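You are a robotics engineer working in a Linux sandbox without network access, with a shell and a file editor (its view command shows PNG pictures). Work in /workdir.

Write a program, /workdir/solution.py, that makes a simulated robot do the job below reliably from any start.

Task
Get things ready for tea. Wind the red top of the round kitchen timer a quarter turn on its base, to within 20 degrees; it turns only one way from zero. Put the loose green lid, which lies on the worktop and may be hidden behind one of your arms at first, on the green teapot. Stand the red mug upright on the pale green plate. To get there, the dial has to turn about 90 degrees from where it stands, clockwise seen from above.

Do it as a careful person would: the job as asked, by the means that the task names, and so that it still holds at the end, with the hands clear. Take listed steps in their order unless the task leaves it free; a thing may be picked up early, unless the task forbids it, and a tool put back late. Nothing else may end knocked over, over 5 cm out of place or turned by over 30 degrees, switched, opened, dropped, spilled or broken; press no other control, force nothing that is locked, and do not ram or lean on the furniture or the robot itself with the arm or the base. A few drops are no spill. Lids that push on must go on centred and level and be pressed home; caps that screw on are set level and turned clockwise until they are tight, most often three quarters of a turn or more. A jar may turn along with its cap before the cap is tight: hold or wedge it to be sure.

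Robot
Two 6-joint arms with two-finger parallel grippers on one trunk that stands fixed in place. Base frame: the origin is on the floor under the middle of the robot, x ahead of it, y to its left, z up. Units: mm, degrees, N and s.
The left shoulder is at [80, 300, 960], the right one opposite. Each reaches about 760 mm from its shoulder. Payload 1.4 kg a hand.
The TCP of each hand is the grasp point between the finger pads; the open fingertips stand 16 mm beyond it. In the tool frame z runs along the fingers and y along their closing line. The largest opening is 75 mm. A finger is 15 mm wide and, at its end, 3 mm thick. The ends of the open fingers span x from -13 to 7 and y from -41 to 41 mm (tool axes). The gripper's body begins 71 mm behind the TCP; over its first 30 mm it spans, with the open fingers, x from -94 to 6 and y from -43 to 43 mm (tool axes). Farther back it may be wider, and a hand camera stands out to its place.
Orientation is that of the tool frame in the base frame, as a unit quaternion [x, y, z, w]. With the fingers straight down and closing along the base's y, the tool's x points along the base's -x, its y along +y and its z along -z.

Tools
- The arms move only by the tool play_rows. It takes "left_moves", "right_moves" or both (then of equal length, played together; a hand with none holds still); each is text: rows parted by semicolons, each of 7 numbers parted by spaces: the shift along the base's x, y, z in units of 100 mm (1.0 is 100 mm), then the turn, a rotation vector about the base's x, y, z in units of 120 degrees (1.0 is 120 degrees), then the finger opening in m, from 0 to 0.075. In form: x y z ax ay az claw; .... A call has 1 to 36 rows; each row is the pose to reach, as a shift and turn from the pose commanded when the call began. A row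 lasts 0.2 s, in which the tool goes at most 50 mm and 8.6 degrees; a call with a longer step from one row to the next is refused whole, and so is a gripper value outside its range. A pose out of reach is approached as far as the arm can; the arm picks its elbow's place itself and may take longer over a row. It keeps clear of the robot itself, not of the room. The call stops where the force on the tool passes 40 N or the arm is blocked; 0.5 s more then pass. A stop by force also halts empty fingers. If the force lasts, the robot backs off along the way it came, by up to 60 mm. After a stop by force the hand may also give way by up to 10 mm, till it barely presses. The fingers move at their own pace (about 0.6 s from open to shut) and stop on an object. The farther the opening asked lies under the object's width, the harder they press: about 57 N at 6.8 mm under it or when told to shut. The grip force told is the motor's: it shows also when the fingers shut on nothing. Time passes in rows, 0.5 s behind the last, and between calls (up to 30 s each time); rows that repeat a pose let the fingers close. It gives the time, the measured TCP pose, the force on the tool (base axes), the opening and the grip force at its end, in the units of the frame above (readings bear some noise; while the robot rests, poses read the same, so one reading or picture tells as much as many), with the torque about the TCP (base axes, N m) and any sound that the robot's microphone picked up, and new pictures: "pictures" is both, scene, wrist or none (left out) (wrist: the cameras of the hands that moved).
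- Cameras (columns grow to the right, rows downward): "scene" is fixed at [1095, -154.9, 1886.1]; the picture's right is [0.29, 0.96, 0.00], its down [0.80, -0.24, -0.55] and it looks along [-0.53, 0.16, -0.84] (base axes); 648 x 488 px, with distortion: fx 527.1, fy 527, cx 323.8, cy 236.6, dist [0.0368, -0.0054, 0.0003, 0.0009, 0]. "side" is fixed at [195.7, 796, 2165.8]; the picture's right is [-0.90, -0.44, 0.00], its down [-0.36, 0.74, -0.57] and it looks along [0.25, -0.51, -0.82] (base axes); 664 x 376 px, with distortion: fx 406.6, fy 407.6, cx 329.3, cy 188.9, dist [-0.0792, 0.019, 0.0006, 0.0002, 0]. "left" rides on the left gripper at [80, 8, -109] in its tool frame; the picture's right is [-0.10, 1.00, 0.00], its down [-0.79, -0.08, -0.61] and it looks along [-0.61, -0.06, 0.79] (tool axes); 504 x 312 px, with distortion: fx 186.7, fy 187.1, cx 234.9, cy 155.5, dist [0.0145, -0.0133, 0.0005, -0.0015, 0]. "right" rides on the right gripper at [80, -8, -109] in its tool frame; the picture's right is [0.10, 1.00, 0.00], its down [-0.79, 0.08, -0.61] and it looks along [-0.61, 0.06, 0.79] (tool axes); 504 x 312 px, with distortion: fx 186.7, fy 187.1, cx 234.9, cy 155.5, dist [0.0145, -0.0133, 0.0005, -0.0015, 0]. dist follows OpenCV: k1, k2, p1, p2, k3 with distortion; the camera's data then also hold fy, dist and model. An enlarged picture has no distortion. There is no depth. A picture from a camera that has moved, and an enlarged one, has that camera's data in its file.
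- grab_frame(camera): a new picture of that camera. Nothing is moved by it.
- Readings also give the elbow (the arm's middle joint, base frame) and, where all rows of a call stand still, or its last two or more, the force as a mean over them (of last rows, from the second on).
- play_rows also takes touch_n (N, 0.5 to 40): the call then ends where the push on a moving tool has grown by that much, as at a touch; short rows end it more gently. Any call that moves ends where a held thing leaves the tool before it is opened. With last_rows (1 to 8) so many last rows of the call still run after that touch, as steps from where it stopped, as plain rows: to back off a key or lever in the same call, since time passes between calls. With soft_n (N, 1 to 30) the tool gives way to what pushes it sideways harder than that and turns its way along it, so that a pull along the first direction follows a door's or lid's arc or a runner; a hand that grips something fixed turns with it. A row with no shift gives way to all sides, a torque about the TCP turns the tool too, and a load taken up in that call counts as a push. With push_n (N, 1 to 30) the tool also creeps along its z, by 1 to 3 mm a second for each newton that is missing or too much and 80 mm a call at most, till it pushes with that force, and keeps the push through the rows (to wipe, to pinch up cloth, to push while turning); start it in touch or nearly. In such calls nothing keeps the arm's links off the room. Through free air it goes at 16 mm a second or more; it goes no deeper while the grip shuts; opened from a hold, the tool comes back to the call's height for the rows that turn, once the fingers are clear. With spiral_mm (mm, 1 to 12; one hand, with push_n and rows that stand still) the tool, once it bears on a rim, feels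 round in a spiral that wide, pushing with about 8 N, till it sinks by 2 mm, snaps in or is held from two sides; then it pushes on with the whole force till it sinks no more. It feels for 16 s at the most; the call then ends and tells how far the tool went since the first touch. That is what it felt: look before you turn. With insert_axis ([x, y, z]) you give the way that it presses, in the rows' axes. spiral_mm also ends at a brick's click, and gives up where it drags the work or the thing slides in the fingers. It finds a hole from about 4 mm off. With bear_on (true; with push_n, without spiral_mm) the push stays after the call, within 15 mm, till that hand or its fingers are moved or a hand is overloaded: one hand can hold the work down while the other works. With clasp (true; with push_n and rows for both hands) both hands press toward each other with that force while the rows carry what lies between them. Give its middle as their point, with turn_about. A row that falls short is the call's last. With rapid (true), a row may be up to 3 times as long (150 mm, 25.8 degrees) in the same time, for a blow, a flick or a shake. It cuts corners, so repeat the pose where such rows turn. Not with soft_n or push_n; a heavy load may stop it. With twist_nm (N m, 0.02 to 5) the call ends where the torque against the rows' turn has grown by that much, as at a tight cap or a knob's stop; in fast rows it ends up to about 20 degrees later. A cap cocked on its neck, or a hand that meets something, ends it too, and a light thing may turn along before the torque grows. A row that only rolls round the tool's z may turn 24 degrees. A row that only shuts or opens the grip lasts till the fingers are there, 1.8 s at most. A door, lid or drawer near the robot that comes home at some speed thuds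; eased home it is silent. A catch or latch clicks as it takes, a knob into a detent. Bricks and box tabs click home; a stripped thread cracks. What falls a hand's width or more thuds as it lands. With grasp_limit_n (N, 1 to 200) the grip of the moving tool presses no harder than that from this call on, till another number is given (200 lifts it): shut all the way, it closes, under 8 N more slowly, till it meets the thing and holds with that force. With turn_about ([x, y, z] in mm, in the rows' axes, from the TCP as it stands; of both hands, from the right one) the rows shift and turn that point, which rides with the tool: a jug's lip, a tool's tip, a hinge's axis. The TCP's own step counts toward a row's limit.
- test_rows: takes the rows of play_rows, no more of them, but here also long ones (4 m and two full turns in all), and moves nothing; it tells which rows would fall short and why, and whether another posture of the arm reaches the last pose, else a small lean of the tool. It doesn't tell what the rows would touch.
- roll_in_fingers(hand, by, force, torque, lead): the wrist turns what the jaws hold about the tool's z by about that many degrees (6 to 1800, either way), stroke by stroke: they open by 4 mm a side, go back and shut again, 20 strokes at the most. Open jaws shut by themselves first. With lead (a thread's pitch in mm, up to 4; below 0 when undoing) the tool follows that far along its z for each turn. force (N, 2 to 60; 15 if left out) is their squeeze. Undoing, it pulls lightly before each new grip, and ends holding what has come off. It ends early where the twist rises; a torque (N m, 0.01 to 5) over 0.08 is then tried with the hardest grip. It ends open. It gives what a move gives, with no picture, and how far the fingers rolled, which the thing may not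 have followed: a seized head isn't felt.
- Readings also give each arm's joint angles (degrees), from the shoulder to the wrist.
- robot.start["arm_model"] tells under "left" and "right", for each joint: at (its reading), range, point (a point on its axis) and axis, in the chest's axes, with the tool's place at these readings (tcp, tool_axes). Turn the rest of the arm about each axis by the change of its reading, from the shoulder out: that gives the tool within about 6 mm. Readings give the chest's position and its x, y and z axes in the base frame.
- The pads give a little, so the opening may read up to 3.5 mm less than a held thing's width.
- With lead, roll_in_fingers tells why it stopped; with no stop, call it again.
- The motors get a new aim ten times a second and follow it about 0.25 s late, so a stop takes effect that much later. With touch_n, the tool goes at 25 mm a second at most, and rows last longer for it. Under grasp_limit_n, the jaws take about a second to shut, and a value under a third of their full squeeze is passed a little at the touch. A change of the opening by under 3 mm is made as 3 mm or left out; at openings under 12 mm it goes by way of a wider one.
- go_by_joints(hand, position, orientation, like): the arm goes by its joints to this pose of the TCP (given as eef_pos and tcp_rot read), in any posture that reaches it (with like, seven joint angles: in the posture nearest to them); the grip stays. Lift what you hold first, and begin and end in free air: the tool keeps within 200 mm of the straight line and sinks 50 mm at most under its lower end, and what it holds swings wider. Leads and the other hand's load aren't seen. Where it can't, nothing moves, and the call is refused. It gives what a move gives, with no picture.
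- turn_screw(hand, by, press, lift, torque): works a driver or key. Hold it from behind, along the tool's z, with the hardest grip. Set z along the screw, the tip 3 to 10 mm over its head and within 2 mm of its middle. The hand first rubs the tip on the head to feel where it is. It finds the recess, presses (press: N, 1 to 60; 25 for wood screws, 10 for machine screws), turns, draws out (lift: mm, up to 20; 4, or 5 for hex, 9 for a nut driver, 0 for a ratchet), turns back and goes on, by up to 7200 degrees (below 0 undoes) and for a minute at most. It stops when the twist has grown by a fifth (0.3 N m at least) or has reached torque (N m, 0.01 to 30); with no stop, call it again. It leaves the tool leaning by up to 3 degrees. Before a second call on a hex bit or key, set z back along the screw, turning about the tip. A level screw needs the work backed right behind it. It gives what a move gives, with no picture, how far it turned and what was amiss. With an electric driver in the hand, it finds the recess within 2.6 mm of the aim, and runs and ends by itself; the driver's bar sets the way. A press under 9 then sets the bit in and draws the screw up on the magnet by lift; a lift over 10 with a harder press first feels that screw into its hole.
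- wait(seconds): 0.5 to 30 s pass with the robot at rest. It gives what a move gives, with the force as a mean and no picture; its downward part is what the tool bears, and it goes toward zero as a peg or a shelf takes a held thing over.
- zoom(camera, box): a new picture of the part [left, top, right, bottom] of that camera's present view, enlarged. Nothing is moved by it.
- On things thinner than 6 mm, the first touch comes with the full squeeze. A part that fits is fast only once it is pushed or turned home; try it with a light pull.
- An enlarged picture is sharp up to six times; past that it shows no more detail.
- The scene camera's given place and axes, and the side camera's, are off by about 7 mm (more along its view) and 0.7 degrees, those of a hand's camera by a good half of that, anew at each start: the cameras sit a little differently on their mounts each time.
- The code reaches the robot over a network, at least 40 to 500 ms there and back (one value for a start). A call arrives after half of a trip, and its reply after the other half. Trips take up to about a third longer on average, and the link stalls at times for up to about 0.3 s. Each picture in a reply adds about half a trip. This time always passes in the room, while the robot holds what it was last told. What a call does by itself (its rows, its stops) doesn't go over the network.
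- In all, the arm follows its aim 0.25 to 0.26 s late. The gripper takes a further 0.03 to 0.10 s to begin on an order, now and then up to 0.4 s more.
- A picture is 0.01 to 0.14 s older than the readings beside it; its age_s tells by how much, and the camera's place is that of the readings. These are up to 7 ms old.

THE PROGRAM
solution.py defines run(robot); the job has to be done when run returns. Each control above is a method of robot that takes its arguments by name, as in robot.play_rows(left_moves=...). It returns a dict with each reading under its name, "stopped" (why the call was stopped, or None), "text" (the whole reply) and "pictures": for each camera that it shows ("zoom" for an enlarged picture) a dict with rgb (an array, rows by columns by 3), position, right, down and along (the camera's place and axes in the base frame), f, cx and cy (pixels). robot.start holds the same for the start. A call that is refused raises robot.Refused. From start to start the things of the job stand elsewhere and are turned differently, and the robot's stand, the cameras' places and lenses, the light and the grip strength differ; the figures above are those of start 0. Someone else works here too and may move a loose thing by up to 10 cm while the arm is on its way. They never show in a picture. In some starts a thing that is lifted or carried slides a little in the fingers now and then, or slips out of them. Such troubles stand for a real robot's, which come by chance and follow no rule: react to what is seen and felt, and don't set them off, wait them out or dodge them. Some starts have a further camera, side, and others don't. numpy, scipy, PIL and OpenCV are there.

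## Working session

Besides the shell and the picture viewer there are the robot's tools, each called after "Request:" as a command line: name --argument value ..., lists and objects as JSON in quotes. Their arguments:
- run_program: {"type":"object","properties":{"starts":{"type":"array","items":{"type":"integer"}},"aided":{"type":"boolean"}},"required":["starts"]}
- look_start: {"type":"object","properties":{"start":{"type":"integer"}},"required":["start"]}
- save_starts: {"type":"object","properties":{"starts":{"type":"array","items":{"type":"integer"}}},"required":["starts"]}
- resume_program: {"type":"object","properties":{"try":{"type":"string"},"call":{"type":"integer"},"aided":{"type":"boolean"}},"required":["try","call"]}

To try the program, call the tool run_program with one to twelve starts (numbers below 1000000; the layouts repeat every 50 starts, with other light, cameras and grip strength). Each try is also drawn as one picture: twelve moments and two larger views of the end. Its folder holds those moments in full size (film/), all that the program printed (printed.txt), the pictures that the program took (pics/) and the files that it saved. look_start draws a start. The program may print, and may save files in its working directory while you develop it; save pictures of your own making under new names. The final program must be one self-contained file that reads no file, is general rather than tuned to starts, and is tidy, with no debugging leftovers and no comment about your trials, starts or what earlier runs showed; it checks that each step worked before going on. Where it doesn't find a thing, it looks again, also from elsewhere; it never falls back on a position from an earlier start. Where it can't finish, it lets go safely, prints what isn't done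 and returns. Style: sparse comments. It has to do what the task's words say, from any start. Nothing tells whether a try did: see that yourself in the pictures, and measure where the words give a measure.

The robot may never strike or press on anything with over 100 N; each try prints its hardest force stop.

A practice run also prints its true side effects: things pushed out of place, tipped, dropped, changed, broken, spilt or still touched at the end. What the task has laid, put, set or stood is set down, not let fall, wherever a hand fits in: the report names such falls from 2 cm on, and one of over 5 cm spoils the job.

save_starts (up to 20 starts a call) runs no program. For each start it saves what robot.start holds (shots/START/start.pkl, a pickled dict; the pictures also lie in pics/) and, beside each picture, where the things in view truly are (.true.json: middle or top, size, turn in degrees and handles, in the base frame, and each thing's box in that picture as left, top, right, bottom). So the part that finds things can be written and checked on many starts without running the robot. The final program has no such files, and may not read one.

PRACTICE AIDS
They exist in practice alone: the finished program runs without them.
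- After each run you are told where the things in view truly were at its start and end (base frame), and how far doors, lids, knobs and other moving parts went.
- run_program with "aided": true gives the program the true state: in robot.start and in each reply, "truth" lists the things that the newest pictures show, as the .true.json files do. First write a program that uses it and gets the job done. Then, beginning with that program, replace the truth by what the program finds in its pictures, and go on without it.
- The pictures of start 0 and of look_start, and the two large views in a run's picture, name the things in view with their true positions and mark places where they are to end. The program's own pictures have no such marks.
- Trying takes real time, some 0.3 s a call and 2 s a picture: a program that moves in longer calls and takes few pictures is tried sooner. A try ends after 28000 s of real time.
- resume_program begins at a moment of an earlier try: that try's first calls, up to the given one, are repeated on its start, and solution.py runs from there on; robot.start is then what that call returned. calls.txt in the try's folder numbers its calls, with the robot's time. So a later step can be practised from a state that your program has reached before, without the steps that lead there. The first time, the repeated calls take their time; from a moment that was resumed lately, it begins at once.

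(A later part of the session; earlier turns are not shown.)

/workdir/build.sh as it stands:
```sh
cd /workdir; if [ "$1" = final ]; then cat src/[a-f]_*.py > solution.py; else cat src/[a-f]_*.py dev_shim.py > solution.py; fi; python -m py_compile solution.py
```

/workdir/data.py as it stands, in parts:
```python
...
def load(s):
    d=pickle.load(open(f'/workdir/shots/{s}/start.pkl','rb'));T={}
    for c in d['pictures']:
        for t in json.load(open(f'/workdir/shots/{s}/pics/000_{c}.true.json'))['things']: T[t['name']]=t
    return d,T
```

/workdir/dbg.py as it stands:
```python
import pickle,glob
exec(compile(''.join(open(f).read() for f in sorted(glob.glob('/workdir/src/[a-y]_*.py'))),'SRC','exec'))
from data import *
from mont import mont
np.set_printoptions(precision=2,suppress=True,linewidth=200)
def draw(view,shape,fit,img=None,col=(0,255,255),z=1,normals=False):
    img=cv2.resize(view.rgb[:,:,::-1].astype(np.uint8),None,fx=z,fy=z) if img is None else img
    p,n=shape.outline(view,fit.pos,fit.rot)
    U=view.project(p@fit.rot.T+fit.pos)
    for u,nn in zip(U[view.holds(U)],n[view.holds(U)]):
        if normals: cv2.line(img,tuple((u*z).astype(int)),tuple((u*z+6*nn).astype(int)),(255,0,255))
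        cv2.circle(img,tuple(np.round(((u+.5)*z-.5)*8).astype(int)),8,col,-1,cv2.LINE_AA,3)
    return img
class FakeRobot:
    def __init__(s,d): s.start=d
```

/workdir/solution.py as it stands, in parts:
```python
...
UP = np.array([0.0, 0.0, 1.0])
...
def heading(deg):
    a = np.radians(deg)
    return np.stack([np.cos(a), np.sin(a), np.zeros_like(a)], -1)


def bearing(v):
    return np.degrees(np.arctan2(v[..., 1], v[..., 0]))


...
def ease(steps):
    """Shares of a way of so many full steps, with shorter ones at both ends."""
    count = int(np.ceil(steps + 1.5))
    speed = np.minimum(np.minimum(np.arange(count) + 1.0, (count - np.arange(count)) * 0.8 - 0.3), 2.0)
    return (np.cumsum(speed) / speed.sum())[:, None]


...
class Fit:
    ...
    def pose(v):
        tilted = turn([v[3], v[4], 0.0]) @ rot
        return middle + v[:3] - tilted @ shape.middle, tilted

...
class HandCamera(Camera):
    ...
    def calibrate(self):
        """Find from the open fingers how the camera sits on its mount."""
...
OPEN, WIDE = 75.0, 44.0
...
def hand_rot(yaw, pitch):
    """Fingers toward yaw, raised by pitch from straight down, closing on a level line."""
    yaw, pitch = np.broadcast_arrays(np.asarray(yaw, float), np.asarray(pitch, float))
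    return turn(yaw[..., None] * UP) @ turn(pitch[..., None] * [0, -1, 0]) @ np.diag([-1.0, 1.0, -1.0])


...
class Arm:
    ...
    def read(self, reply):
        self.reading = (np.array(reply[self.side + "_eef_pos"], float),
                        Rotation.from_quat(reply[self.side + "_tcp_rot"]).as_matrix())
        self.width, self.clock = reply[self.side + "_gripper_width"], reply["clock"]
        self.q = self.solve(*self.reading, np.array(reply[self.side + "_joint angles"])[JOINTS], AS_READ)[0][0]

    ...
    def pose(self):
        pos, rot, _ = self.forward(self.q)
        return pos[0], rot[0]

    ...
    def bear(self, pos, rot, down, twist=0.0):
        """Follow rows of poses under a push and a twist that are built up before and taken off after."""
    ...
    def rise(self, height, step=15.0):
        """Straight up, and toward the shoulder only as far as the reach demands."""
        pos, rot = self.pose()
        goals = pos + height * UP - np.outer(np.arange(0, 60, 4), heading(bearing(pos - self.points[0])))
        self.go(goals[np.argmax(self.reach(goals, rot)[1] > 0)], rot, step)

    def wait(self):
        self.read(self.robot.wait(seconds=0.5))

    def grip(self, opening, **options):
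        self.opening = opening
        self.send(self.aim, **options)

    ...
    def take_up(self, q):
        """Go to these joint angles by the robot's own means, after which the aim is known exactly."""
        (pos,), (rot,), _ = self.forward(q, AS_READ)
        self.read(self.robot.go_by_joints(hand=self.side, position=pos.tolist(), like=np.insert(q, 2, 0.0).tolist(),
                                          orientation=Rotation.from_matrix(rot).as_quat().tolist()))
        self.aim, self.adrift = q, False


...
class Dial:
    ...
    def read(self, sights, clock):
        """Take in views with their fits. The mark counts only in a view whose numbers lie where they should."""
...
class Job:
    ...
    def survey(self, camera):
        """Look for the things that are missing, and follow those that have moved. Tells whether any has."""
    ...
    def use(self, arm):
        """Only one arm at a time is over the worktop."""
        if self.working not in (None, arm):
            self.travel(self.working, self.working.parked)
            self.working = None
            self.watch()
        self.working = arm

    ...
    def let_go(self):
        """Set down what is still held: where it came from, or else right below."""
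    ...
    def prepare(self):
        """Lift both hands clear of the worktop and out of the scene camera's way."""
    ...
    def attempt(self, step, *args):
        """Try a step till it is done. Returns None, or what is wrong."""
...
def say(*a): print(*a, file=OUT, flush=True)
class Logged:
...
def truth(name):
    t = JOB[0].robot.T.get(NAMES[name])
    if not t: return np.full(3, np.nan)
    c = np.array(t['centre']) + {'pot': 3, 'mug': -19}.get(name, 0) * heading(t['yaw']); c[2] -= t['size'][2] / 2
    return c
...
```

Request:
run_program --starts '[170,160]'

```text
start 170: the program ran to its end; ended at 272 s after 143 calls; force stops 0; side effects: none; picture: runs/045_start170/film.png
truly, at the start (base frame, mm): dial middle [625.0, 31.0, 948.0], turned to 0.0 degrees (shut 0.0, open 355.0); teapot lid middle [637.0, -375.0, 920.0], turned 175.0 degrees; teapot middle [585.0, -176.0, 959.0], turned -90.0 degrees; mug middle [655.0, 191.0, 947.0], turned 46.0 degrees; side plate middle [614.0, 404.0, 910.0], turned 172.0 degrees; kitchen timer middle [625.0, 31.0, 917.0], turned -107.0 degrees; sponge middle [780.0, -241.0, 914.0]
truly, at the end (base frame, mm): dial middle [626.0, 33.0, 948.0], turned to 80.6 degrees (shut 0.0, open 355.0); teapot lid middle [586.0, -179.0, 1029.0], turned -175.0 degrees; teapot middle [585.0, -176.0, 959.0], turned -90.0 degrees; mug middle [618.0, 422.0, 954.0], turned 77.0 degrees; side plate middle [614.0, 404.0, 910.0], turned 172.0 degrees
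truly, parts that move: dial turns from 0 (shut) to 355 (open) degrees: 0 at the start, 0 to 99.5 on the way, 80.6 at the end; spray rocker turns from 12 (shut) to 0 (open) degrees: 0 at the start, 0 to 0 on the way, 0 at the end; spray head slides from 0 (shut) to 150 (open) mm: -0 at the start, -0 to -0 on the way, -0 at the end; pause button slides from 3 (shut) to 0 (open) mm: -0 at the start, -0 to -0 on the way, -0 at the end; strainer knob slides from 0 (shut) to 4 (open) mm: 0 at the start, 0 to 0 on the way, 0 at the end
recover the mug keeps moving

start 160: the program ran to its end; ended at 212 s after 140 calls; force stops 0; side effects: none; picture: runs/045_start160/film.png
truly, at the start (base frame, mm): dial middle [488.0, 24.0, 948.0], turned to 0.0 degrees (shut 0.0, open 355.0); teapot lid middle [659.0, -387.0, 920.0], turned 69.0 degrees; teapot middle [585.0, -176.0, 959.0], turned -90.0 degrees; mug middle [631.0, 202.0, 947.0], turned 32.0 degrees; side plate middle [586.0, 454.0, 910.0], turned -106.0 degrees; kitchen timer middle [488.0, 24.0, 917.0], turned -66.0 degrees
truly, at the end (base frame, mm): dial middle [488.0, 24.0, 948.0], turned to 85.0 degrees (shut 0.0, open 355.0); teapot lid middle [588.0, -180.0, 1029.0], turned 87.0 degrees; teapot middle [585.0, -176.0, 959.0], turned -90.0 degrees; mug middle [593.0, 467.0, 954.0], turned 65.0 degrees; side plate middle [586.0, 454.0, 910.0], turned -106.0 degrees; kitchen timer middle [488.0, 24.0, 917.0], turned -68.0 degrees
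truly, parts that move: dial turns from 0 (shut) to 355 (open) degrees: 0 at the start, 0 to 100.2 on the way, 85 at the end; spray rocker turns from 12 (shut) to 0 (open) degrees: 0 at the start, 0 to 0 on the way, 0 at the end; spray head slides from 0 (shut) to 150 (open) mm: -0 at the start, -0 to -0 on the way, -0 at the end; pause button slides from 3 (shut) to 0 (open) mm: -0 at the start, -0 to -0 on the way, -0 at the end; toaster browning dial turns from 0 (shut) to 250 (open) degrees: 100 at the start, 100 to 100 on the way, 100 at the end
recover the mug keeps moving
```

```bash
cd /workdir && grep -vE 'play|learn|see lid far|confirm scene lid' runs/045_start170/trace.txt | cut -c1-150 | sed -n '30,120p'; grep -E 'plan_take' runs/045_start160/trace.txt
```

```text
 37  50.5 plan_stroke ['left', 55.0, -5.4, 53.0]
 43  56.6   see timer wrist off [ 0.2 -2.  -0.7] tilt [ 0.2 -0.5] sup 0.89 score 1.00 
 45  61.6   see timer wrist off [ 1.6  3.1 -0.2] tilt [ 0.3 -0.3] sup 0.85 score 0.99 
 49  72.7   see timer wrist off [ 1.2 -2.2  0.7] tilt [-0.1  0.1] sup 0.84 score 0.92 
 50  72.7   see timer far off [ 1.6  3.8 -1.9] tilt [ 0. -0.] sup 0.13 score 0.00 
 50  72.7 DIAL 49 zero 114 unchecked 0 marks [0.9 0.9] | true None base None
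 51  75.6   grip 0.0 -> 61.1 19.8
 53  85.3   grip 75.0 -> 75.0 0.0
 55  87.5   see timer wrist off [-1.6 -1.1  0.7] tilt [-0.8  0.4] sup 0.80 score 1.00 
 56  87.5   see timer far off [-8.7 13.6 11.5] tilt [-0. -0.] sup 0.54 score 0.51 
 56  87.5 DIAL 99 zero 62 unchecked 0 marks [0.7 0.9] | true None base None
 68 100.4   see lid wrist off [-4.2 -0.9  9.9] tilt [0.7 6.1] sup 0.37 score 0.58 
 68 100.4 confirm right lid [ 720. -255.  900.] None | true [nan nan nan] yaw None tilt None
 69 100.4   see lid wrist off [ 26.4  -4.5 -30.7] tilt [0.9 4.8] sup 0.99 score 0.97 
 69 100.4 confirm right lid [ 590. -375.  900.] (array([nan, nan, nan]), np.float64(0.0), np.float64(0.0)) | true [nan nan nan] yaw None tilt None
 69 100.4 plan_take ['right', 44.0, 1.7, 0.0]
 70 106.8   grip 44.0 -> 44.0 0.1
 73 109.5   see lid wrist off [-10.1  17.2 -24.2] tilt [2.5 4.1] sup 0.96 score 0.98 
 75 112.0   see lid wrist off [ 0.2 -0.  -0. ] tilt [2.3 4. ] sup 0.91 score 0.98 
 77 112.0   see pot wrist off [-0.2 -0.7  0.5] tilt [-1.4  1.2] sup 0.56 score 0.60 
 79 115.7   see lid wrist off [-0.2  3.6  1.5] tilt [ 0.4 -0.3] sup 0.86 score 0.92 
 81 118.4   see lid wrist off [ 1.1 -0.   1.5] tilt [ 0.1 -0.5] sup 0.86 score 0.82 
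 83 122.7   see lid wrist off [ 0.4 -0.4 -0.6] tilt [0.5 0.4] sup 0.63 score 0.67 
 84 125.1   grip 0.0 -> 18.8 30.6
 84 125.1 plan_slide [0.0, 0.0, 0.0]
 86 127.1   see lifted wrist off [-0.4  1.   0.9] tilt [-0.   0.2] sup 0.66 score 0.71 
 86 127.1   hold [26.3  0.3 30.4] tilt 0.7 to seat [  43.4 -198.4  -85.2] | true [nan nan nan] None
 86 127.1 plan_put [12.0]
 89 135.3   see lifted wrist off [-0.1 -0.2  1.2] tilt [-0.3 -0.2] sup 0.76 score 0.66 
 89 135.3   hold [25.5  0.1 29.4] tilt 0.7 to seat [-0.1 -1.8 28.1] | true [nan nan nan] None
 90 135.3   see pot wrist off [-4.3 -1.4  3.3] tilt [0.7 0. ] sup 0.62 score 0.63 
 90 135.3   look: to seat [ 5.5  1.7 24.1] | true [nan nan nan] None sup 0.98
 93 145.6   see lifted wrist off [-1.5 -0.4 -0.5] tilt [-0.4 -0. ] sup 0.77 score 0.66 
 93 145.6   hold [27.  -0.  28.7] tilt 0.3 to seat [-1.3  0.6 21.6] | true [nan nan nan] None
 94 145.6   see pot wrist off [-2.3 -1.6 -2.3] tilt [ 0.3 -0.2] sup 0.61 score 0.60 
 94 145.6   look: to seat [ 1.6  2.9 23.6] | true [nan nan nan] None sup 0.96
 96 150.2   see lifted wrist off [ 0.  -0.1  0. ] tilt [-0.  -0.1] sup 0.77 score 0.62 
 96 150.2   hold [27.  -0.1 28.7] tilt 0.3 to seat [ 0.5 -0.1 21.8] | true [nan nan nan] None
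 97 150.2   see pot wrist off [-1.1 -0.5 -1.1] tilt [0.1 0.3] sup 0.62 score 0.51 
 97 150.2   look: to seat [ 0.8  0.5 22.8] | true [nan nan nan] None sup 0.99
100 158.5   grip 44.0 -> 43.7 0.2
103 169.5   see lid wrist off [6.3 3.  3.5] tilt [ 0.3 -1. ] sup 0.60 score 0.33 
103 169.5   see lid wrist off [6.2 3.  3.7] tilt [ 0.3 -1. ] sup 0.60 score 0.33 
103 169.5   see lid wrist off [7.8 0.2 1.7] tilt [-6.3 -4.9] sup 0.62 score 0.33 
103 169.5   see lid wrist off [8.9 3.7 1.8] tilt [ 2.1 -8.1] sup 0.63 score 0.33 
103 169.5   see lid wrist off [6.1 6.  2.3] tilt [ 7.7 -1.8] sup 0.60 score 0.32 
103 169.5   see lid wrist off [4.2 3.9 2.6] tilt [2.7 4.3] sup 0.58 score 0.28 
103 169.5   see lid wrist off [ 1.7  0.3 -0.2] tilt [-2.1  1.1] sup 0.32 score 0.35 
103 169.5   see lid wrist off [-2.3  1.5  0.3] tilt [-0.5 -1.9] sup 0.26 score 0.44 
103 169.5   see lid wrist off [ 1.6  6.5 -0.8] tilt [10.5 -2.9] sup 0.35 score 0.42 
103 169.5   see lid wrist off [ 1.3 -1.2  0.5] tilt [-0.4 -0. ] sup 0.23 score 0.24 
103 169.5   see lid wrist off [20.  10.2 -9.3] tilt [0.4 3.8] sup 0.33 score 0.26 
103 169.5   see lid wrist off [14.2  2.7 -7.9] tilt [-12.    0.8] sup 0.46 score 0.40 
103 169.5 SITS lid True | true [nan nan nan] None
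103 169.5 plan_take ['left', 45.0, -26.9, -1.0]
104 174.4   grip 44.0 -> 43.9 0.0
110 192.8   see mug wrist off [-5.4 -4.   0.3] tilt [0.1 0.1] sup 0.96 score 0.91 
112 198.9   see mug wrist off [-14.1  55.4  -0.2] tilt [-0.3 -0.5] sup 0.71 score 0.67 
114 200.8   see mug wrist off [-4.   1.1  1.3] tilt [0.2 0.2] sup 0.89 score 0.83 
115 200.8   see mug far off [ 0.4 -0.5  0.7] tilt [0. 0.] sup 0.01 score 0.00 
115 200.8 confirm scene mug [658.2 174.4 900. ] None | true [nan nan nan] yaw None tilt None
115 200.8 RECOVER Outdated the mug keeps moving
115 200.8 plan_take ['left', 39.0, -21.8, -1.0]
118 207.6   see mug wrist off [-0.4  3.3  1.3] tilt [0.3 0. ] sup 0.89 score 0.86 
120 212.8   see mug wrist off [ 0.2  0.5 -0. ] tilt [0.2 0.2] sup 0.82 score 0.81 
123 222.7   see mug wrist off [ 0.7 -1.4  0.1] tilt [0.1 0. ] sup 0.92 score 0.80 
124 225.0   grip 0.0 -> 7.3 41.5
124 225.0 plan_slide [0.0, 0.0, 0.0]
126 227.4   see mug wrist off [-1.5 -1.3 -0.4] tilt [-0.9  0.3] sup 0.94 score 0.86 
126 227.4   hold [55.4 33.2 62.5] tilt 1.5 to seat [   6.8 -176.2   18.5] | true [nan nan nan] None
126 227.4 plan_put [5.4]
129 232.3   see mug wrist off [ 0.5 -0.2 -0.3] tilt [-0.3  0. ] sup 0.96 score 0.84 
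129 232.3   hold [55.2 32.9 63. ] tilt 1.0 to seat [ 0.3 -3.6 27.8] | true [nan nan nan] None
130 232.3   see plate wrist off [-0.6 -4.4  0.5] tilt [-0.2  0.6] sup 1.00 score 0.96 
130 232.3   look: to seat [ 0.7  0.7 27.4] | true [nan nan nan] None sup 1.00
134 243.8   see mug wrist off [-0.2  0.  -0.1] tilt [-0.1 -0.2] sup 0.97 score 0.83 
134 243.8   hold [55.4 32.9 63. ] tilt 0.9 to seat [ 0.1 -2.6 18.2] | true [nan nan nan] None
135 243.8   see plate wrist off [ 0.2 -1.1  0.5] tilt [0.  0.6] sup 0.98 score 0.97 
135 243.8   look: to seat [-0.3 -1.6 17.8] | true [nan nan nan] None sup 0.98
138 250.3   grip 44.0 -> 44.1 0.2
140 257.5   see mug wrist off [-2.5 -0.5 -3.7] tilt [0.6 0.2] sup 0.88 score 0.79 
140 257.5   see mug wrist off [-2.6 -0.5 -3.7] tilt [0.6 0.2] sup 0.88 score 0.79 
140 257.5   see mug wrist off [ 0.5 -5.8 -5.7] tilt [-5.9 -3.8] sup 0.84 score 0.79 
140 257.5   see mug wrist off [ 3.6  1.1 -5.8] tilt [ 2.5 -7.4] sup 0.88 score 0.79 
140 257.5   see mug wrist off [-2.3  5.8 -5.7] tilt [ 8.3 -0.3] sup 0.84 score 0.79 
140 257.5   see mug wrist off [-8.7  2.  -5.8] tilt [3.6 7.6] sup 0.88 score 0.79 
140 257.5   see mug wrist off [-6.8 -5.5 -5.8] tilt [-5.5  5.3] sup 0.88 score 0.79 
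140 257.5   see mug wrist off [ 8.8 -6.1 -8.8] tilt [ -6.3 -14. ] sup 0.86 score 0.79 
140 257.5   see mug wrist off [ 6.3  8.8 -8.8] tilt [ 12.  -10.7] sup 0.88 score 0.79 
140 257.5   see mug wrist off [-5.3  4.8 -7.9] tilt [0.3 3.9] sup 0.22 score 0.45 
140 257.5   see mug wrist off [-10.7  -0.9  -2.5] tilt [-0.2 10.9] sup 0.47 score 0.80 
 56  71.6 plan_take ['right', 46.0, -7.3, 0.0]
 89 116.7 plan_take ['left', 39.0, -21.0, -1.0]
103 135.0 plan_take ['left', 36.0, -13.5, -1.0]
```

Request:
save_starts --starts '[170,160]'

```text
shots/170: start.pkl, pics/000_scene.true.json, pics/000_right.true.json, pics/000_left.true.json, pics/000_side.true.json
shots/160: start.pkl, pics/000_scene.true.json, pics/000_right.true.json, pics/000_left.true.json, pics/000_side.true.json
```

```bash
cd /workdir && sed -n '78,90p' runs/043_start170/calls.txt | cut -c1-150; grep -nE 'RECOVER|plan_take' runs/042_start160/trace.txt | head
```

```text
78 119.3 s zoom
79 121.5 s play_rows
80 121.8 s zoom
81 122.5 s zoom
82 124.2 s wait
83 124.5 s zoom
84 125.0 s zoom
85 127.2 s play_rows
86 130.9 s play_rows
87 131.2 s grab_frame
88 131.9 s zoom
89 135.6 s play_rows
90 135.9 s zoom
72: 53  70.7 plan_take ['right', 46.0, -7.3, 0.0]
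93: 71  88.5 RECOVER Outdated the lid keeps moving
94: 71  88.5 plan_take ['right', 44.0, 21.1, 0.0]
109: 81 107.4 RECOVER Trouble the right hand has come down on something
131: 96 129.4 RECOVER Trouble the right hand has come down on something
170:125 179.0 RECOVER Outdated things keep moving
224:146 222.8 RECOVER Trouble the lid doesn't sit right on the pot
228:149 229.3 plan_take ['right', 44.0, 12.0, 0.0]
307:172 264.6 plan_take ['left', 39.0, -21.0, -1.0]
```

```bash
cd /workdir && cat > resume_shim.py <<'EOF'

def run(robot):
    r = Logged(robot); now = r.wait(seconds=0.5); r.start = pickle.load(open('/workdir/shots/%d/start.pkl' % START, 'rb'))
    try:
        job = Job(r)
        for arm in job.arms:
            arm.read(now); arm.take_up(arm.q); arm.grip(OPEN); arm.take_up(arm.parked); arm.camera.calibrate()
        job.survey(job.scene)
        print(job.attempt(job.move_onto, "lid"), job.draws); job.let_go(); job.use(None)
    except Exception: say(traceback.format_exc()); raise
    finally: pickle.dump(SIGHTS, open('sights.pkl', 'wb'))
EOF
sh build.sh; echo "START = 170" >> solution.py; cat resume_shim.py >> solution.py
```

```text
(no output)
```

Request:
resume_program --try "043_start170" --call 84 --aided true

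```text
start 170: the program ran to its end; ended at 526 s after 214 calls; force stops 0; side effects: none; picture: runs/047_start170/film.png
truly, at the start (base frame, mm): dial middle [625.0, 31.0, 948.0], turned to 0.0 degrees (shut 0.0, open 355.0); teapot lid middle [637.0, -375.0, 920.0], turned 175.0 degrees; teapot middle [585.0, -176.0, 959.0], turned -90.0 degrees; mug middle [655.0, 191.0, 947.0], turned 46.0 degrees; side plate middle [614.0, 404.0, 910.0], turned 172.0 degrees; kitchen timer middle [625.0, 31.0, 917.0], turned -107.0 degrees; sponge middle [780.0, -241.0, 914.0]
truly, at the end (base frame, mm): dial middle [625.0, 32.0, 948.0], turned to 54.4 degrees (shut 0.0, open 355.0); teapot lid middle [630.0, -298.0, 920.0], turned 173.0 degrees; teapot middle [585.0, -176.0, 959.0], turned -90.0 degrees; mug middle [655.0, 191.0, 947.0], turned 46.0 degrees; side plate middle [614.0, 404.0, 910.0], turned 172.0 degrees
truly, parts that move: dial turns from 0 (shut) to 355 (open) degrees: 0 at the start, 0 to 98.1 on the way, 54.4 at the end; spray rocker turns from 12 (shut) to 0 (open) degrees: 0 at the start, 0 to 0 on the way, 0 at the end; spray head slides from 0 (shut) to 150 (open) mm: -0 at the start, -0 to -0 on the way, -0 at the end; pause button slides from 3 (shut) to 0 (open) mm: -0 at the start, -0 to -0 on the way, -0 at the end; strainer knob slides from 0 (shut) to 4 (open) mm: 0 at the start, 0 to 0 on the way, 0 at the end
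forget right
recover the lid keeps moving
forget right
recover the lid keeps moving
forget right
recover the lid keeps moving
forget right
recover the lid keeps moving
forget right
recover the lid keeps moving
forget right
recover the lid keeps moving
forget right
recover no hand can take the lid to its place
forget right
no hand can take the lid to its place 8
```

```bash
cd /workdir && grep -vE 'see lid far|confirm scene lid' runs/047_start170/trace.txt | cut -c1-190 | sed -n '20,110p'
```

```text
 26 145.1   see lid wrist off [ 45.4   0.3 -22.5] tilt [1.  3.8] sup 0.37 score 0.59 
 26 145.1 confirm right lid [ 725. -255.  900.] None | true [ 631. -301.  900.] yaw 174.0 tilt 0
 27 145.1   see lid wrist off [ 20.7   0.  -28.8] tilt [0.7 4.2] sup 0.86 score 0.83 
 27 145.1 confirm right lid [ 595. -305.  900.] (array([ 8.5, -3.6,  0. ]), np.float64(0.0), np.float64(0.0)) | true [ 631. -301.  900.] yaw 174.0 tilt 0
 27 145.1 plan_take ['right', 52.0, 29.5, -1.0]
 28 154.1   play r 9 by [ 126.8 -117.7 -101.7] err [0.  2.1 0.8] q [-22.  27.  74.  40.  52. -38.] F [ 3.6 -1.2  1.8]  
 30 154.1   see lid wrist off [ -9.   17.  -12.8] tilt [2.2 4.9] sup 0.95 score 0.92 
 32 156.7   see lid wrist off [-0.1 -0.2  0.2] tilt [2.1 4.5] sup 0.85 score 0.92 
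 32 156.7   learn r [-0.1 -0.1 -0.5 -3.6 -0.1 -0.7  6.  -7.5 -0. ] 
 34 156.7   see pot wrist off [-2.9  0.6  3.8] tilt [0.3 0.5] sup 0.46 score 0.59 
 35 160.7   play r 5 by [ 62.4  42.1 -29. ] err [-2.1 -0.6 -3.1] q [-15.  41.  59.  41.  56. -31.] F [-11.5   2.5  -2.9]  
 36 160.7   see lid wrist off [-0.7  1.5  1.4] tilt [-0.2  0.8] sup 0.90 score 0.92 
 36 160.7   learn r [-0.1 -0.1 -0.5 -3.7 -0.7 -1.2  6.9 -9.4 -1.8] 
 37 164.0   play r 4 by [ 42.5  30.6 -14.7] err [-0.5 -0.9 -0.5] q [-11.  53.  41.  46.  60. -26.] F [-14.9   3.1  -4.6]  
 38 164.0   see lid wrist off [ 2.  -1.   1.6] tilt [0.7 0.9] sup 0.87 score 0.92 
 38 164.0   learn r [-0.   0.1 -0.8 -3.9 -0.6 -1.2  4.9 -7.8 -3.7] 
 39 168.3   play r 2 by [ 3.2 -0.5  1.7] err [0.  0.6 0.5] q [-11.  56.  35.  49.  60. -26.] F [ 0.8 -0.8  1.3] W 
 40 168.3   see lid wrist off [ 0.6 -1.2  0.5] tilt [0.3 0.5] sup 0.86 score 0.93 
 40 168.3   learn r [-0.   0.1 -0.9 -3.9 -0.5 -1.3  4.4 -6.4 -4.3] 
 41 173.4   play r 5 by [  0.8  -1.9 -32.1] err [-0.3  0.2 -0.7] q [-11.  54.  46.  41.  59. -27.] F [-4.8  0.8 -1.3] W 
 42 173.4   see lid wrist off [-1.1  0.2 -0.8] tilt [0.7 0.2] sup 0.69 score 0.71 
 44 188.2   play r 20 by [ 14.8 -26.1  -4. ] err [ 0.  -1.8 -1. ] q [-14.  68.  20.  53.  58. -28.] F [ 7.3 -1.7  0.9]  
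 45 191.0   play r 4 by [-11.9   1.7  32. ] err [1.1 0.2 3. ] q [-14.  65.  17.  58.  58. -28.] F [ 2.7 -0.6  0.8]  
 46 191.0   see lid wrist off [ 5.8 11.9  6.5] tilt [-0.1 -0.3] sup 0.85 score 0.93 
 46 191.0 plan_take ['right', 56.0, 24.4, -1.0]
 48 208.0   play r 13 by [-69.1 -10.6  14.2] err [0.3 0.7 1.6] q [-16.  32.  76.  28.  58. -25.] F [-2.3  1.1  0.3]  
 50 208.0   see lid wrist off [-16.7   3.2  -2.2] tilt [ 0.  -0.2] sup 0.90 score 0.92 
 52 210.5   see lid wrist off [-0.1 -0.1  0.1] tilt [-0.  -0.3] sup 0.90 score 0.92 
 52 210.5   learn r [-0.1  0.3 -2.1 -3.2 -0.  -0.6 21.6 -8.5 -3.1] 
 54 210.5   see pot wrist off [16.6 12.   3.2] tilt [ 1.6 -0.6] sup 0.50 score 0.66 
 54 210.5 FORGET right [-0.1  0.3 -2.1 -3.2 -0.  -0.6 21.6 -8.5 -3.1]
 54 210.5 RECOVER Outdated the lid keeps moving
 54 210.5 plan_take ['right', 50.0, 23.2, -1.0]
 55 217.6   play r 13 by [-124.8  -47.6  105.5] err [0.2 1.2 0.4] q [-27.  17.  68.  63.  54. -37.] F [ 4.1 -1.6  3.8]  
 57 217.6   see lid wrist off [13.1 11.1 -0.8] tilt [ 1.4 -0.4] sup 0.85 score 0.95 
 59 220.1   see lid wrist off [ 0.6  0.1 -0.4] tilt [-0.4  0.3] sup 0.85 score 0.93 
 59 220.1   learn r [ -0.1   0.3  -2.1  -3.2  -0.3  -0.7   7.6 -20.7  -2.6] 
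 61 220.1   see pot wrist off [ 0.6 -3.  -0.8] tilt [0.1 1.3] sup 0.65 score 0.67 
 62 224.6   play r 8 by [107.2  49.3 -72.4] err [-0.7 -1.8 -1.4] q [-16.  33.  63.  47.  61. -27.] F [-7.7  1.4 -2.1]  
 63 224.6   see lid wrist off [0.8 1.7 0.8] tilt [-0.2 -0.1] sup 0.87 score 0.96 
 63 224.6   learn r [ -0.1   0.3  -2.1  -3.   -0.5  -1.    7.3 -23.1  -3. ] 
 64 227.7   play r 6 by [ 72.2  36.8 -46.1] err [-5.5  0.2 -2.4] q [-10.  50.  46.  45.  66. -22.] F [-7.4  0.8 -1.5]  
 65 227.7   see lid wrist off [ 1.  -0.9  0.4] tilt [-0.1  0.4] sup 0.79 score 0.91 
 65 227.7   learn r [ -0.1   0.4  -2.1  -3.2  -0.5  -0.9   6.1 -22.2  -3.7] 
 66 231.9   play r 2 by [ 6.8 -1.   2.9] err [-0.3  0.1 -0.3] q [-10.  51.  44.  45.  66. -22.] F [-1.4  0.   0.2] W 
 67 231.9   see lid wrist off [-0.3 -1.5  0.1] tilt [-0.1  0.3] sup 0.81 score 0.93 
 67 231.9   learn r [ -0.    0.4  -2.1  -3.2  -0.5  -0.8   6.3 -20.9  -4. ] 
 68 236.6   play r 5 by [  0.2  -1.4 -31.6] err [-0.4 -0.4 -0.7] q [-10.  50.  54.  37.  66. -22.] F [ 4.9 -0.7  0.8] W 
 69 236.6   see lid wrist off [ 0.5 -0.7 -0.5] tilt [ 0.7 -0.1] sup 0.82 score 0.72 
 70 242.2   play r 20 by [ 11.8 -27.6  -4. ] err [ -2.6   2.7 -10.4] q [-12.  57.  42.  43.  64. -24.] F [-1.6  0.6 -0.9]  
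 71 246.6   play r 4 by [-0.  0. 32.] err [ -2.8   1.2 -23. ] q [-12.  65.  23.  57.  64. -24.] F [11.6 -3.   0.9]  
 72 246.6   see lid wrist off [ 5.9 11.6  3.8] tilt [ 0.3 -0. ] sup 0.92 score 0.93 
 72 246.6 plan_take ['right', 52.0, 18.1, -1.0]
 74 258.9   play r 8 by [-56.7   1.9  49.9] err [ 0.6  0.8 -3. ] q [-13.  34.  73.  32.  66. -20.] F [ 4.  -1.1  0.7]  
 76 258.9   see lid wrist off [-10.8   1.5  -0.4] tilt [ 0.2 -0.5] sup 0.90 score 0.91 
 78 261.4   see lid wrist off [-0.1 -0.2  0.1] tilt [ 0.1 -0.4] sup 0.91 score 0.92 
 78 261.4   learn r [ -0.    0.5  -2.8  -2.6  -0.4  -0.7  17.7 -22.   -3.7] 
 80 261.4   see pot wrist off [12.8 -2.2  3.1] tilt [ 1.9 -0.9] sup 0.55 score 0.65 
 80 261.4 FORGET right [ -0.    0.5  -2.8  -2.6  -0.4  -0.7  17.7 -22.   -3.7]
 80 261.4 RECOVER Outdated the lid keeps moving
 80 261.4 plan_take ['right', 50.0, 23.2, -1.0]
 81 268.6   play r 14 by [-126.9  -48.2  111. ] err [ 0.6  0.8 -0.7] q [-25.  17.  69.  61.  56. -35.] F [ 3.4 -0.5  0.9]  
 83 268.6   see lid wrist off [ 7.5 -2.5  0.5] tilt [-0.5  0.1] sup 0.83 score 0.93 
 83 268.6   learn r [ -0.    0.4  -2.9  -2.6  -0.4  -0.6  10.3 -19.9  -4.2] 
 85 268.6   see pot wrist off [ 1.3 -2.3 -1.8] tilt [0.2 1.3] sup 0.65 score 0.63 
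 86 273.4   play r 7 by [103.4  40.8 -71.3] err [-1.1 -1.4 -1. ] q [-15.  33.  64.  46.  62. -26.] F [-6.9  0.3 -2.1]  
 87 273.4   see lid wrist off [ 2.5  2.1 -0.2] tilt [-0.3  0.1] sup 0.84 score 0.94 
 87 273.4   learn r [ -0.    0.3  -2.8  -2.5  -0.5  -0.7   7.9 -22.4  -4.1] 
 88 276.8   play r 6 by [ 72.3  31.  -46.6] err [-4.6  0.4 -3.6] q [-10.  51.  44.  47.  66. -22.] F [-8.6  1.  -1.8]  
 89 276.8   see lid wrist off [ 1.4 -0.3  0.3] tilt [-0.1  0.5] sup 0.86 score 0.91 
 89 276.8   learn r [ -0.    0.4  -2.8  -2.6  -0.5  -0.7   6.5 -22.1  -4.6] 
 90 280.5   play r 2 by [ 6.3 -0.7  3.8] err [-0.3  0.  -2.6] q [-10.  52.  42.  47.  66. -22.] F [-0.5 -0.1  0.2] W 
 91 283.7   play r 2 by [ 0.3 -0.   2.6] err [-0.4  0.2  0.3] q [-10.  52.  42.  47.  66. -22.] F [-3.6  1.2 -0.5] W 
 92 283.7   see lid wrist off [-0.2 -1.3  0.1] tilt [-0.1  0.3] sup 0.79 score 0.93 
 92 283.7   learn r [ -0.    0.3  -2.9  -2.6  -0.5  -0.7   6.6 -20.9  -4.8] 
 93 288.8   play r 5 by [  0.4  -1.4 -32.2] err [-0.3 -0.3  1.4] q [-10.  50.  52.  38.  66. -22.] F [ 1.7 -0.2  0.5] W 
 94 288.8   see lid wrist off [ 0.  -0.2 -0.7] tilt [0.7 0. ] sup 0.80 score 0.73 
 95 294.7   play r 20 by [ 11.8 -27.6  -4. ] err [-1.7  3.1 -7.2] q [-12.  58.  40.  45.  64. -24.] F [12.6 -2.6  1.8]  
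 96 298.7   play r 4 by [-4.   0.6 32. ] err [ -0.5   0.7 -20. ] q [-12.  64.  24.  57.  64. -24.] F [ 5.1 -2.3  0.3]  
 97 298.7   see lid wrist off [ 4.2 10.8  3.6] tilt [0.1 0. ] sup 0.90 score 0.90 
 97 298.7 plan_take ['right', 52.0, 18.0, -1.0]
 99 311.1   play r 11 by [-39.    6.7  41.6] err [-0.4 -1.9  2.9] q [-12.  37.  66.  34.  68. -19.] F [ 4.  -1.2  2.8]  
101 311.1   see lid wrist off [-9.8  5.1 -0.9] tilt [ 0.1 -0.1] sup 0.89 score 0.94 
103 313.7   see lid wrist off [ 0.  0. -0.] tilt [ 0.1 -0. ] sup 0.87 score 0.95 
103 313.7   learn r [ -0.1   0.5  -3.5  -2.2  -0.4  -0.5  16.8 -25.6  -4.2] 
105 313.7   see pot wrist off [4.1 0.6 2.3] tilt [ 0.3 -0.6] sup 0.55 score 0.58 
106 317.3   play r 4 by [ 29.2  19.2 -15.4] err [-1.2 -1.8 -0. ] q [ -9.  45.  56.  36.  69. -17.] F [-6.6  1.  -1.1]  
107 317.3   see lid wrist off [-0.6 -0.3 -0.2] tilt [0.1 0.2] sup 0.84 score 0.92 
107 317.3   learn r [ -0.1   0.4  -3.5  -2.2  -0.4  -0.5  17.3 -25.3  -4.1] 
108 321.9   play r 5 by [  0.7   1.4 -32.1] err [-0.5 -0.9 -2.3] q [ -9.  44.  65.  28.  69. -17.] F [-2.5  0.6 -0.5] W 
109 325.1   play r 2 by [0.5 0.9 2.3] err [-0.2  0.3 -3.1] q [ -9.  44.  65.  27.  69. -17.] F [ 3.8 -0.9 -0.2] W 
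```

```bash
cd /workdir && cat sv.py; python sv.py 047_start170 42 46 69 72 94 97 2>&1 | tail -3; ls runs/047_start170/film
```

```text
from dbg import *
import sys
def sights(run): return pickle.load(open(f'/workdir/runs/{run}/sights.pkl','rb'))
def sview(s):
    v=View(dict(rgb=s['rgb'],position=s['eye'],right=s['axes'][0],down=s['axes'][1],along=s['axes'][2],f=s['f'][0],fy=s['f'][1],cx=s['centre'][0],cy=s['centre'][1],dist=s['dist']));v.clear=s['clear'].copy();return v
def pic(s,fit=None,label=''):
    v=sview(s);sh=SHAPES.get(s['name']) or (LIFTED_LID if s['name']=='lifted' else Fingers());im=s['rgb'][:,:,::-1].copy()
    c,_=cv2.findContours(1-v.clear,cv2.RETR_LIST,cv2.CHAIN_APPROX_NONE);cv2.drawContours(im,c,-1,(255,128,0),1)
    fit=fit or Fit(*s['fit'][:3]);im=draw(v,sh,fit,im)
    if s['arm'] and s['args'][3]>.1: im=im[::-1,::-1].copy()
    cv2.putText(im,'%s %d %s %.2f'%(label,s['n'],s['name'],fit.support),(4,16),0,.5,(0,255,255),1);return im
if __name__=='__main__':
    N=[int(a) for a in sys.argv[2:]];mont([pic(s) for s in sights(sys.argv[1]) if s['n'] in N],4,490)
00_0s.png
01_47s.png
02_76s.png
03_114s.png
04_154s.png
05_188s.png
06_259s.png
07_311s.png
08_404s.png
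09_476s.png
10_502s.png
11_526s.png
```

View /workdir/m0.png

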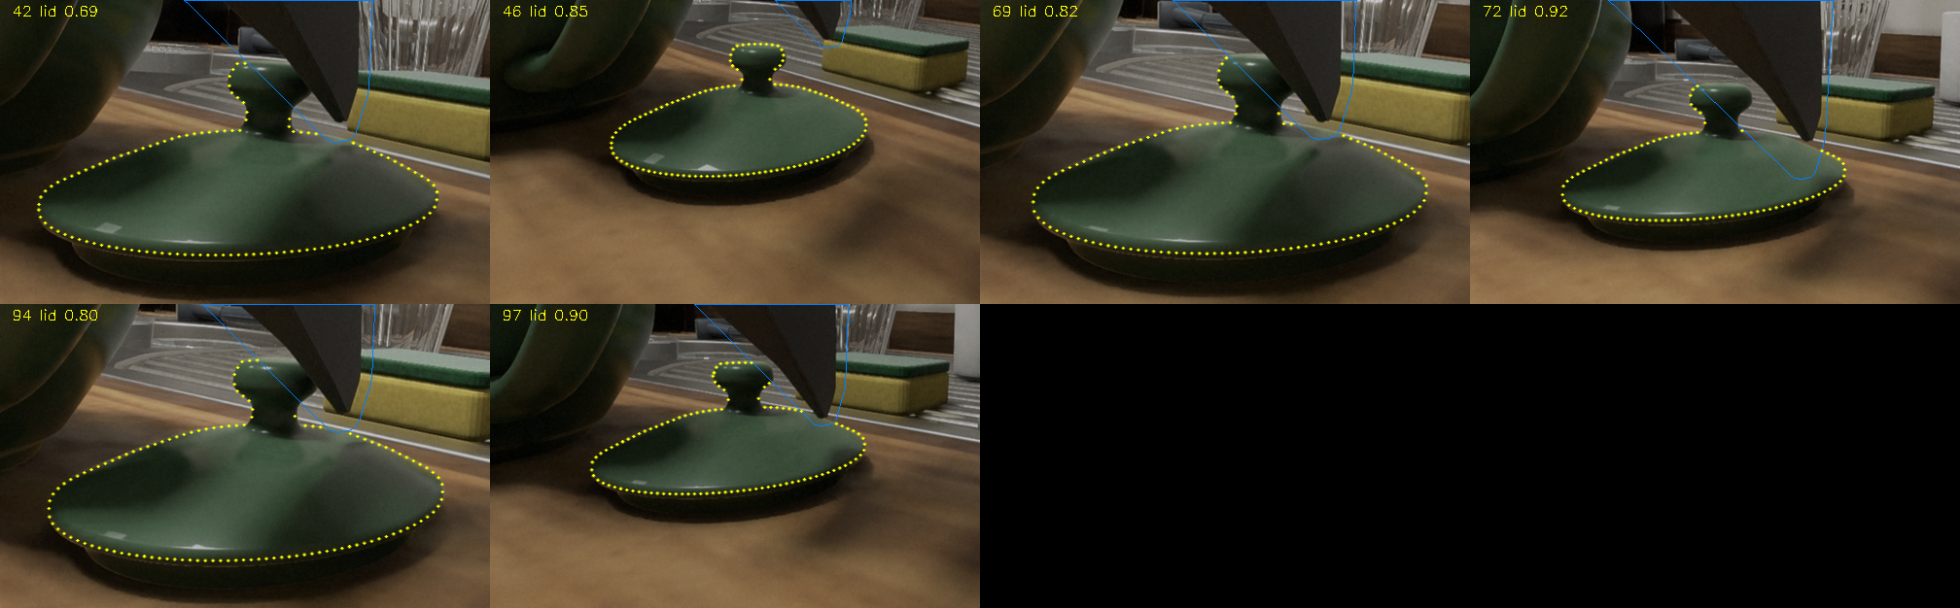

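```bash
cd /workdir && cat > drag_shim.py <<'EOF'

def run(robot):
    r = Logged(robot); job = Job(r); job.prepare(); arm = job.arms[1]
    for radius, height, press, side, pitch in ((18, 21, 4.0, -1, 50), (18, 21, 9.0, 1, 50), (15, 22, 14.0, -1, 50), (0, 40, 4.0, 1, 50), (0, 40, 8.0, -1, 50), (-17, 26, 0.0, 1, 50)):
        thing = job.things["lid"]; yaw = bearing(thing.pos - arm.points[0]); out = heading(yaw + 90 * side); rot = hand_rot(yaw, pitch)
        pos = thing.pos + (39 + radius) * out + (height + 4) * UP - rot @ [7.0, 0, 15.0]
        job.attempt(job.home_in, arm, "lid", pos, rot, 30.0)
        before = truth("lid"); pos = arm.pose()[0]
        arm.bear(pos - 4 * UP + ease(8) * 30 * out, rot, press); moved = arm.pose()[0] - pos
        arm.rise(35.0); r.grab_frame(camera="right")
        print(radius, press, side, "hand", moved, "lid", truth("lid") - before)
        thing.pos = thing.pos + (truth("lid") - before) * [1, 1, 0]
    pickle.dump(SIGHTS, open('sights.pkl', 'wb'))
EOF
sh build.sh; cat drag_shim.py >> solution.py
```

```text
(no output)
```

Request:
run_program --starts '[4,9]' --aided true

```text
start 4: the program crashed; ended at 70 s after 46 calls; force stops 1, the hardest at 40 N; side effects: none; picture: runs/048_start4/film.png
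truly, at the start (base frame, mm): dial middle [665.0, 88.0, 948.0], turned to 0.0 degrees (shut 0.0, open 355.0); teapot lid middle [627.0, -407.0, 920.0], turned 168.0 degrees; teapot middle [589.0, -156.0, 959.0], turned -130.0 degrees; mug middle [517.0, 203.0, 947.0], turned 14.0 degrees; side plate middle [566.0, 460.0, 910.0], turned -41.0 degrees; kitchen timer middle [665.0, 88.0, 917.0], turned 131.0 degrees; sponge middle [825.0, -203.0, 914.0]
truly, at the end (base frame, mm): dial middle [665.0, 88.0, 948.0], turned to 0.0 degrees (shut 0.0, open 355.0); teapot lid middle [630.0, -401.0, 920.0], turned 166.0 degrees; teapot middle [589.0, -156.0, 959.0], turned -130.0 degrees; mug middle [517.0, 203.0, 947.0], turned 14.0 degrees; side plate middle [566.0, 460.0, 910.0], turned -41.0 degrees; greasy plate middle [795.0, -570.0, 910.0], turned -90.0 degrees; sponge middle [825.0, -203.0, 914.0]; tumbler middle [845.0, -760.0, 946.0], turned -90.0 degrees; dish brush middle [910.0, -318.0, 917.0], turned -2.0 degrees; dish cloth middle [641.0, -886.0, 901.0], its own corners [[504.0, -746.0, 901.0], [500.0, -1014.0, 902.0], [770.0, -1021.0, 901.0], [774.0, -754.0, 903.0]], 100% lying open
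truly, parts that move: dial turns from 0 (shut) to 355 (open) degrees: 0 at the start, 0 to 0 on the way, 0 at the end
18 4.0 -1 hand [ -8.9 -27.2 -12.1] lid [0. 0. 0.]
18 9.0 1 hand [  1.5  30.2 -15.5] lid [1. 4. 0.]
Traceback (most recent call last):
  File "solution.py", line 1632, in run
    arm.bear(pos - 4 * UP + ease(8) * 30 * out, rot, press); moved = arm.pose()[0] - pos
    ~~~~~~~~^^^^^^^^^^^^^^^^^^^^^^^^^^^^^^^^^^^^^^^^^^^^^^^
  File "solution.py", line 701, in bear
    self.play(path, self.give(path, down * press, twist * press))
    ~~~~~~~~~^^^^^^^^^^^^^^^^^^^^^^^^^^^^^^^^^^^^^^^^^^^^^^^^^^^^
  File "solution.py", line 1555, in <lambda>
    new = lambda *a, **k: f(old, *a, **k)
                          ~^^^^^^^^^^^^^^
  File "solution.py", line 1564, in _
    q0, p0 = s.q, s.pose()[0]; old(s, path, lead, wiggle); p = s.forward(path[-1])[0][0]
                               ~~~^^^^^^^^^^^^^^^^^^^^^^^
  File "solution.py", line 728, in play
    self.send(aims + self.give(aims, -self.load))
    ~~~~~~~~~^^^^^^^^^^^^^^^^^^^^^^^^^^^^^^^^^^^^
  File "solution.py", line 745, in send
    raise Trouble(f"the {self.side} arm stopped: {reply['stopped'] or 'out of reach'}")
<run_path>.Trouble: the right arm stopped: stopped in row 14 (right hand): the force on the tool passed its limit at 40 N (the readings are from after the stop); the commanded pose is now the measured one

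start 9: the program ran to its end; ended at 167 s after 88 calls; force stops 0; side effects: none; picture: runs/048_start9/film.png
truly, at the start (base frame, mm): dial middle [509.0, 15.0, 948.0], turned to 0.0 degrees (shut 0.0, open 355.0); teapot lid middle [651.0, -421.0, 920.0], turned -79.0 degrees; teapot middle [571.0, -217.0, 959.0], turned -152.0 degrees; mug middle [600.0, 204.0, 947.0], turned 113.0 degrees; side plate middle [595.0, 427.0, 910.0], turned -122.0 degrees; kitchen timer middle [509.0, 15.0, 917.0], turned 173.0 degrees
truly, at the end (base frame, mm): dial middle [509.0, 15.0, 948.0], turned to 0.0 degrees (shut 0.0, open 355.0); teapot lid middle [659.0, -397.0, 920.0], turned -86.0 degrees; teapot middle [570.0, -217.0, 959.0], turned -152.0 degrees; mug middle [600.0, 204.0, 947.0], turned 113.0 degrees; side plate middle [595.0, 427.0, 910.0], turned -122.0 degrees; sponge middle [825.0, -245.0, 914.0]; dish brush middle [910.0, -360.0, 917.0], turned -2.0 degrees; greasy plate middle [795.0, -620.0, 910.0], turned -90.0 degrees; cut glass carafe middle [944.0, -115.0, 994.0], turned -82.0 degrees; stained mug middle [1025.0, -260.0, 945.0], turned -140.0 degrees; kitchen timer middle [509.0, 15.0, 917.0], turned 173.0 degrees
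truly, parts that move: dial turns from 0 (shut) to 355 (open) degrees: 0 at the start, 0 to 0 on the way, 0 at the end
18 4.0 -1 hand [ -7.5 -26.6 -10.1] lid [0. 0. 0.]
18 9.0 1 hand [  3.5  27.8 -15.2] lid [-1.  2.  0.]
15 14.0 -1 hand [-11.7 -27.9 -17. ] lid [3. 2. 0.]
0 4.0 1 hand [  2.   28.9 -19.1] lid [0. 0. 0.]
0 8.0 -1 hand [ -9.7 -26.2 -16.5] lid [0. 0. 0.]
-17 0.0 1 hand [ 7.3 26.9 -1.7] lid [ 6. 20.  0.]
```

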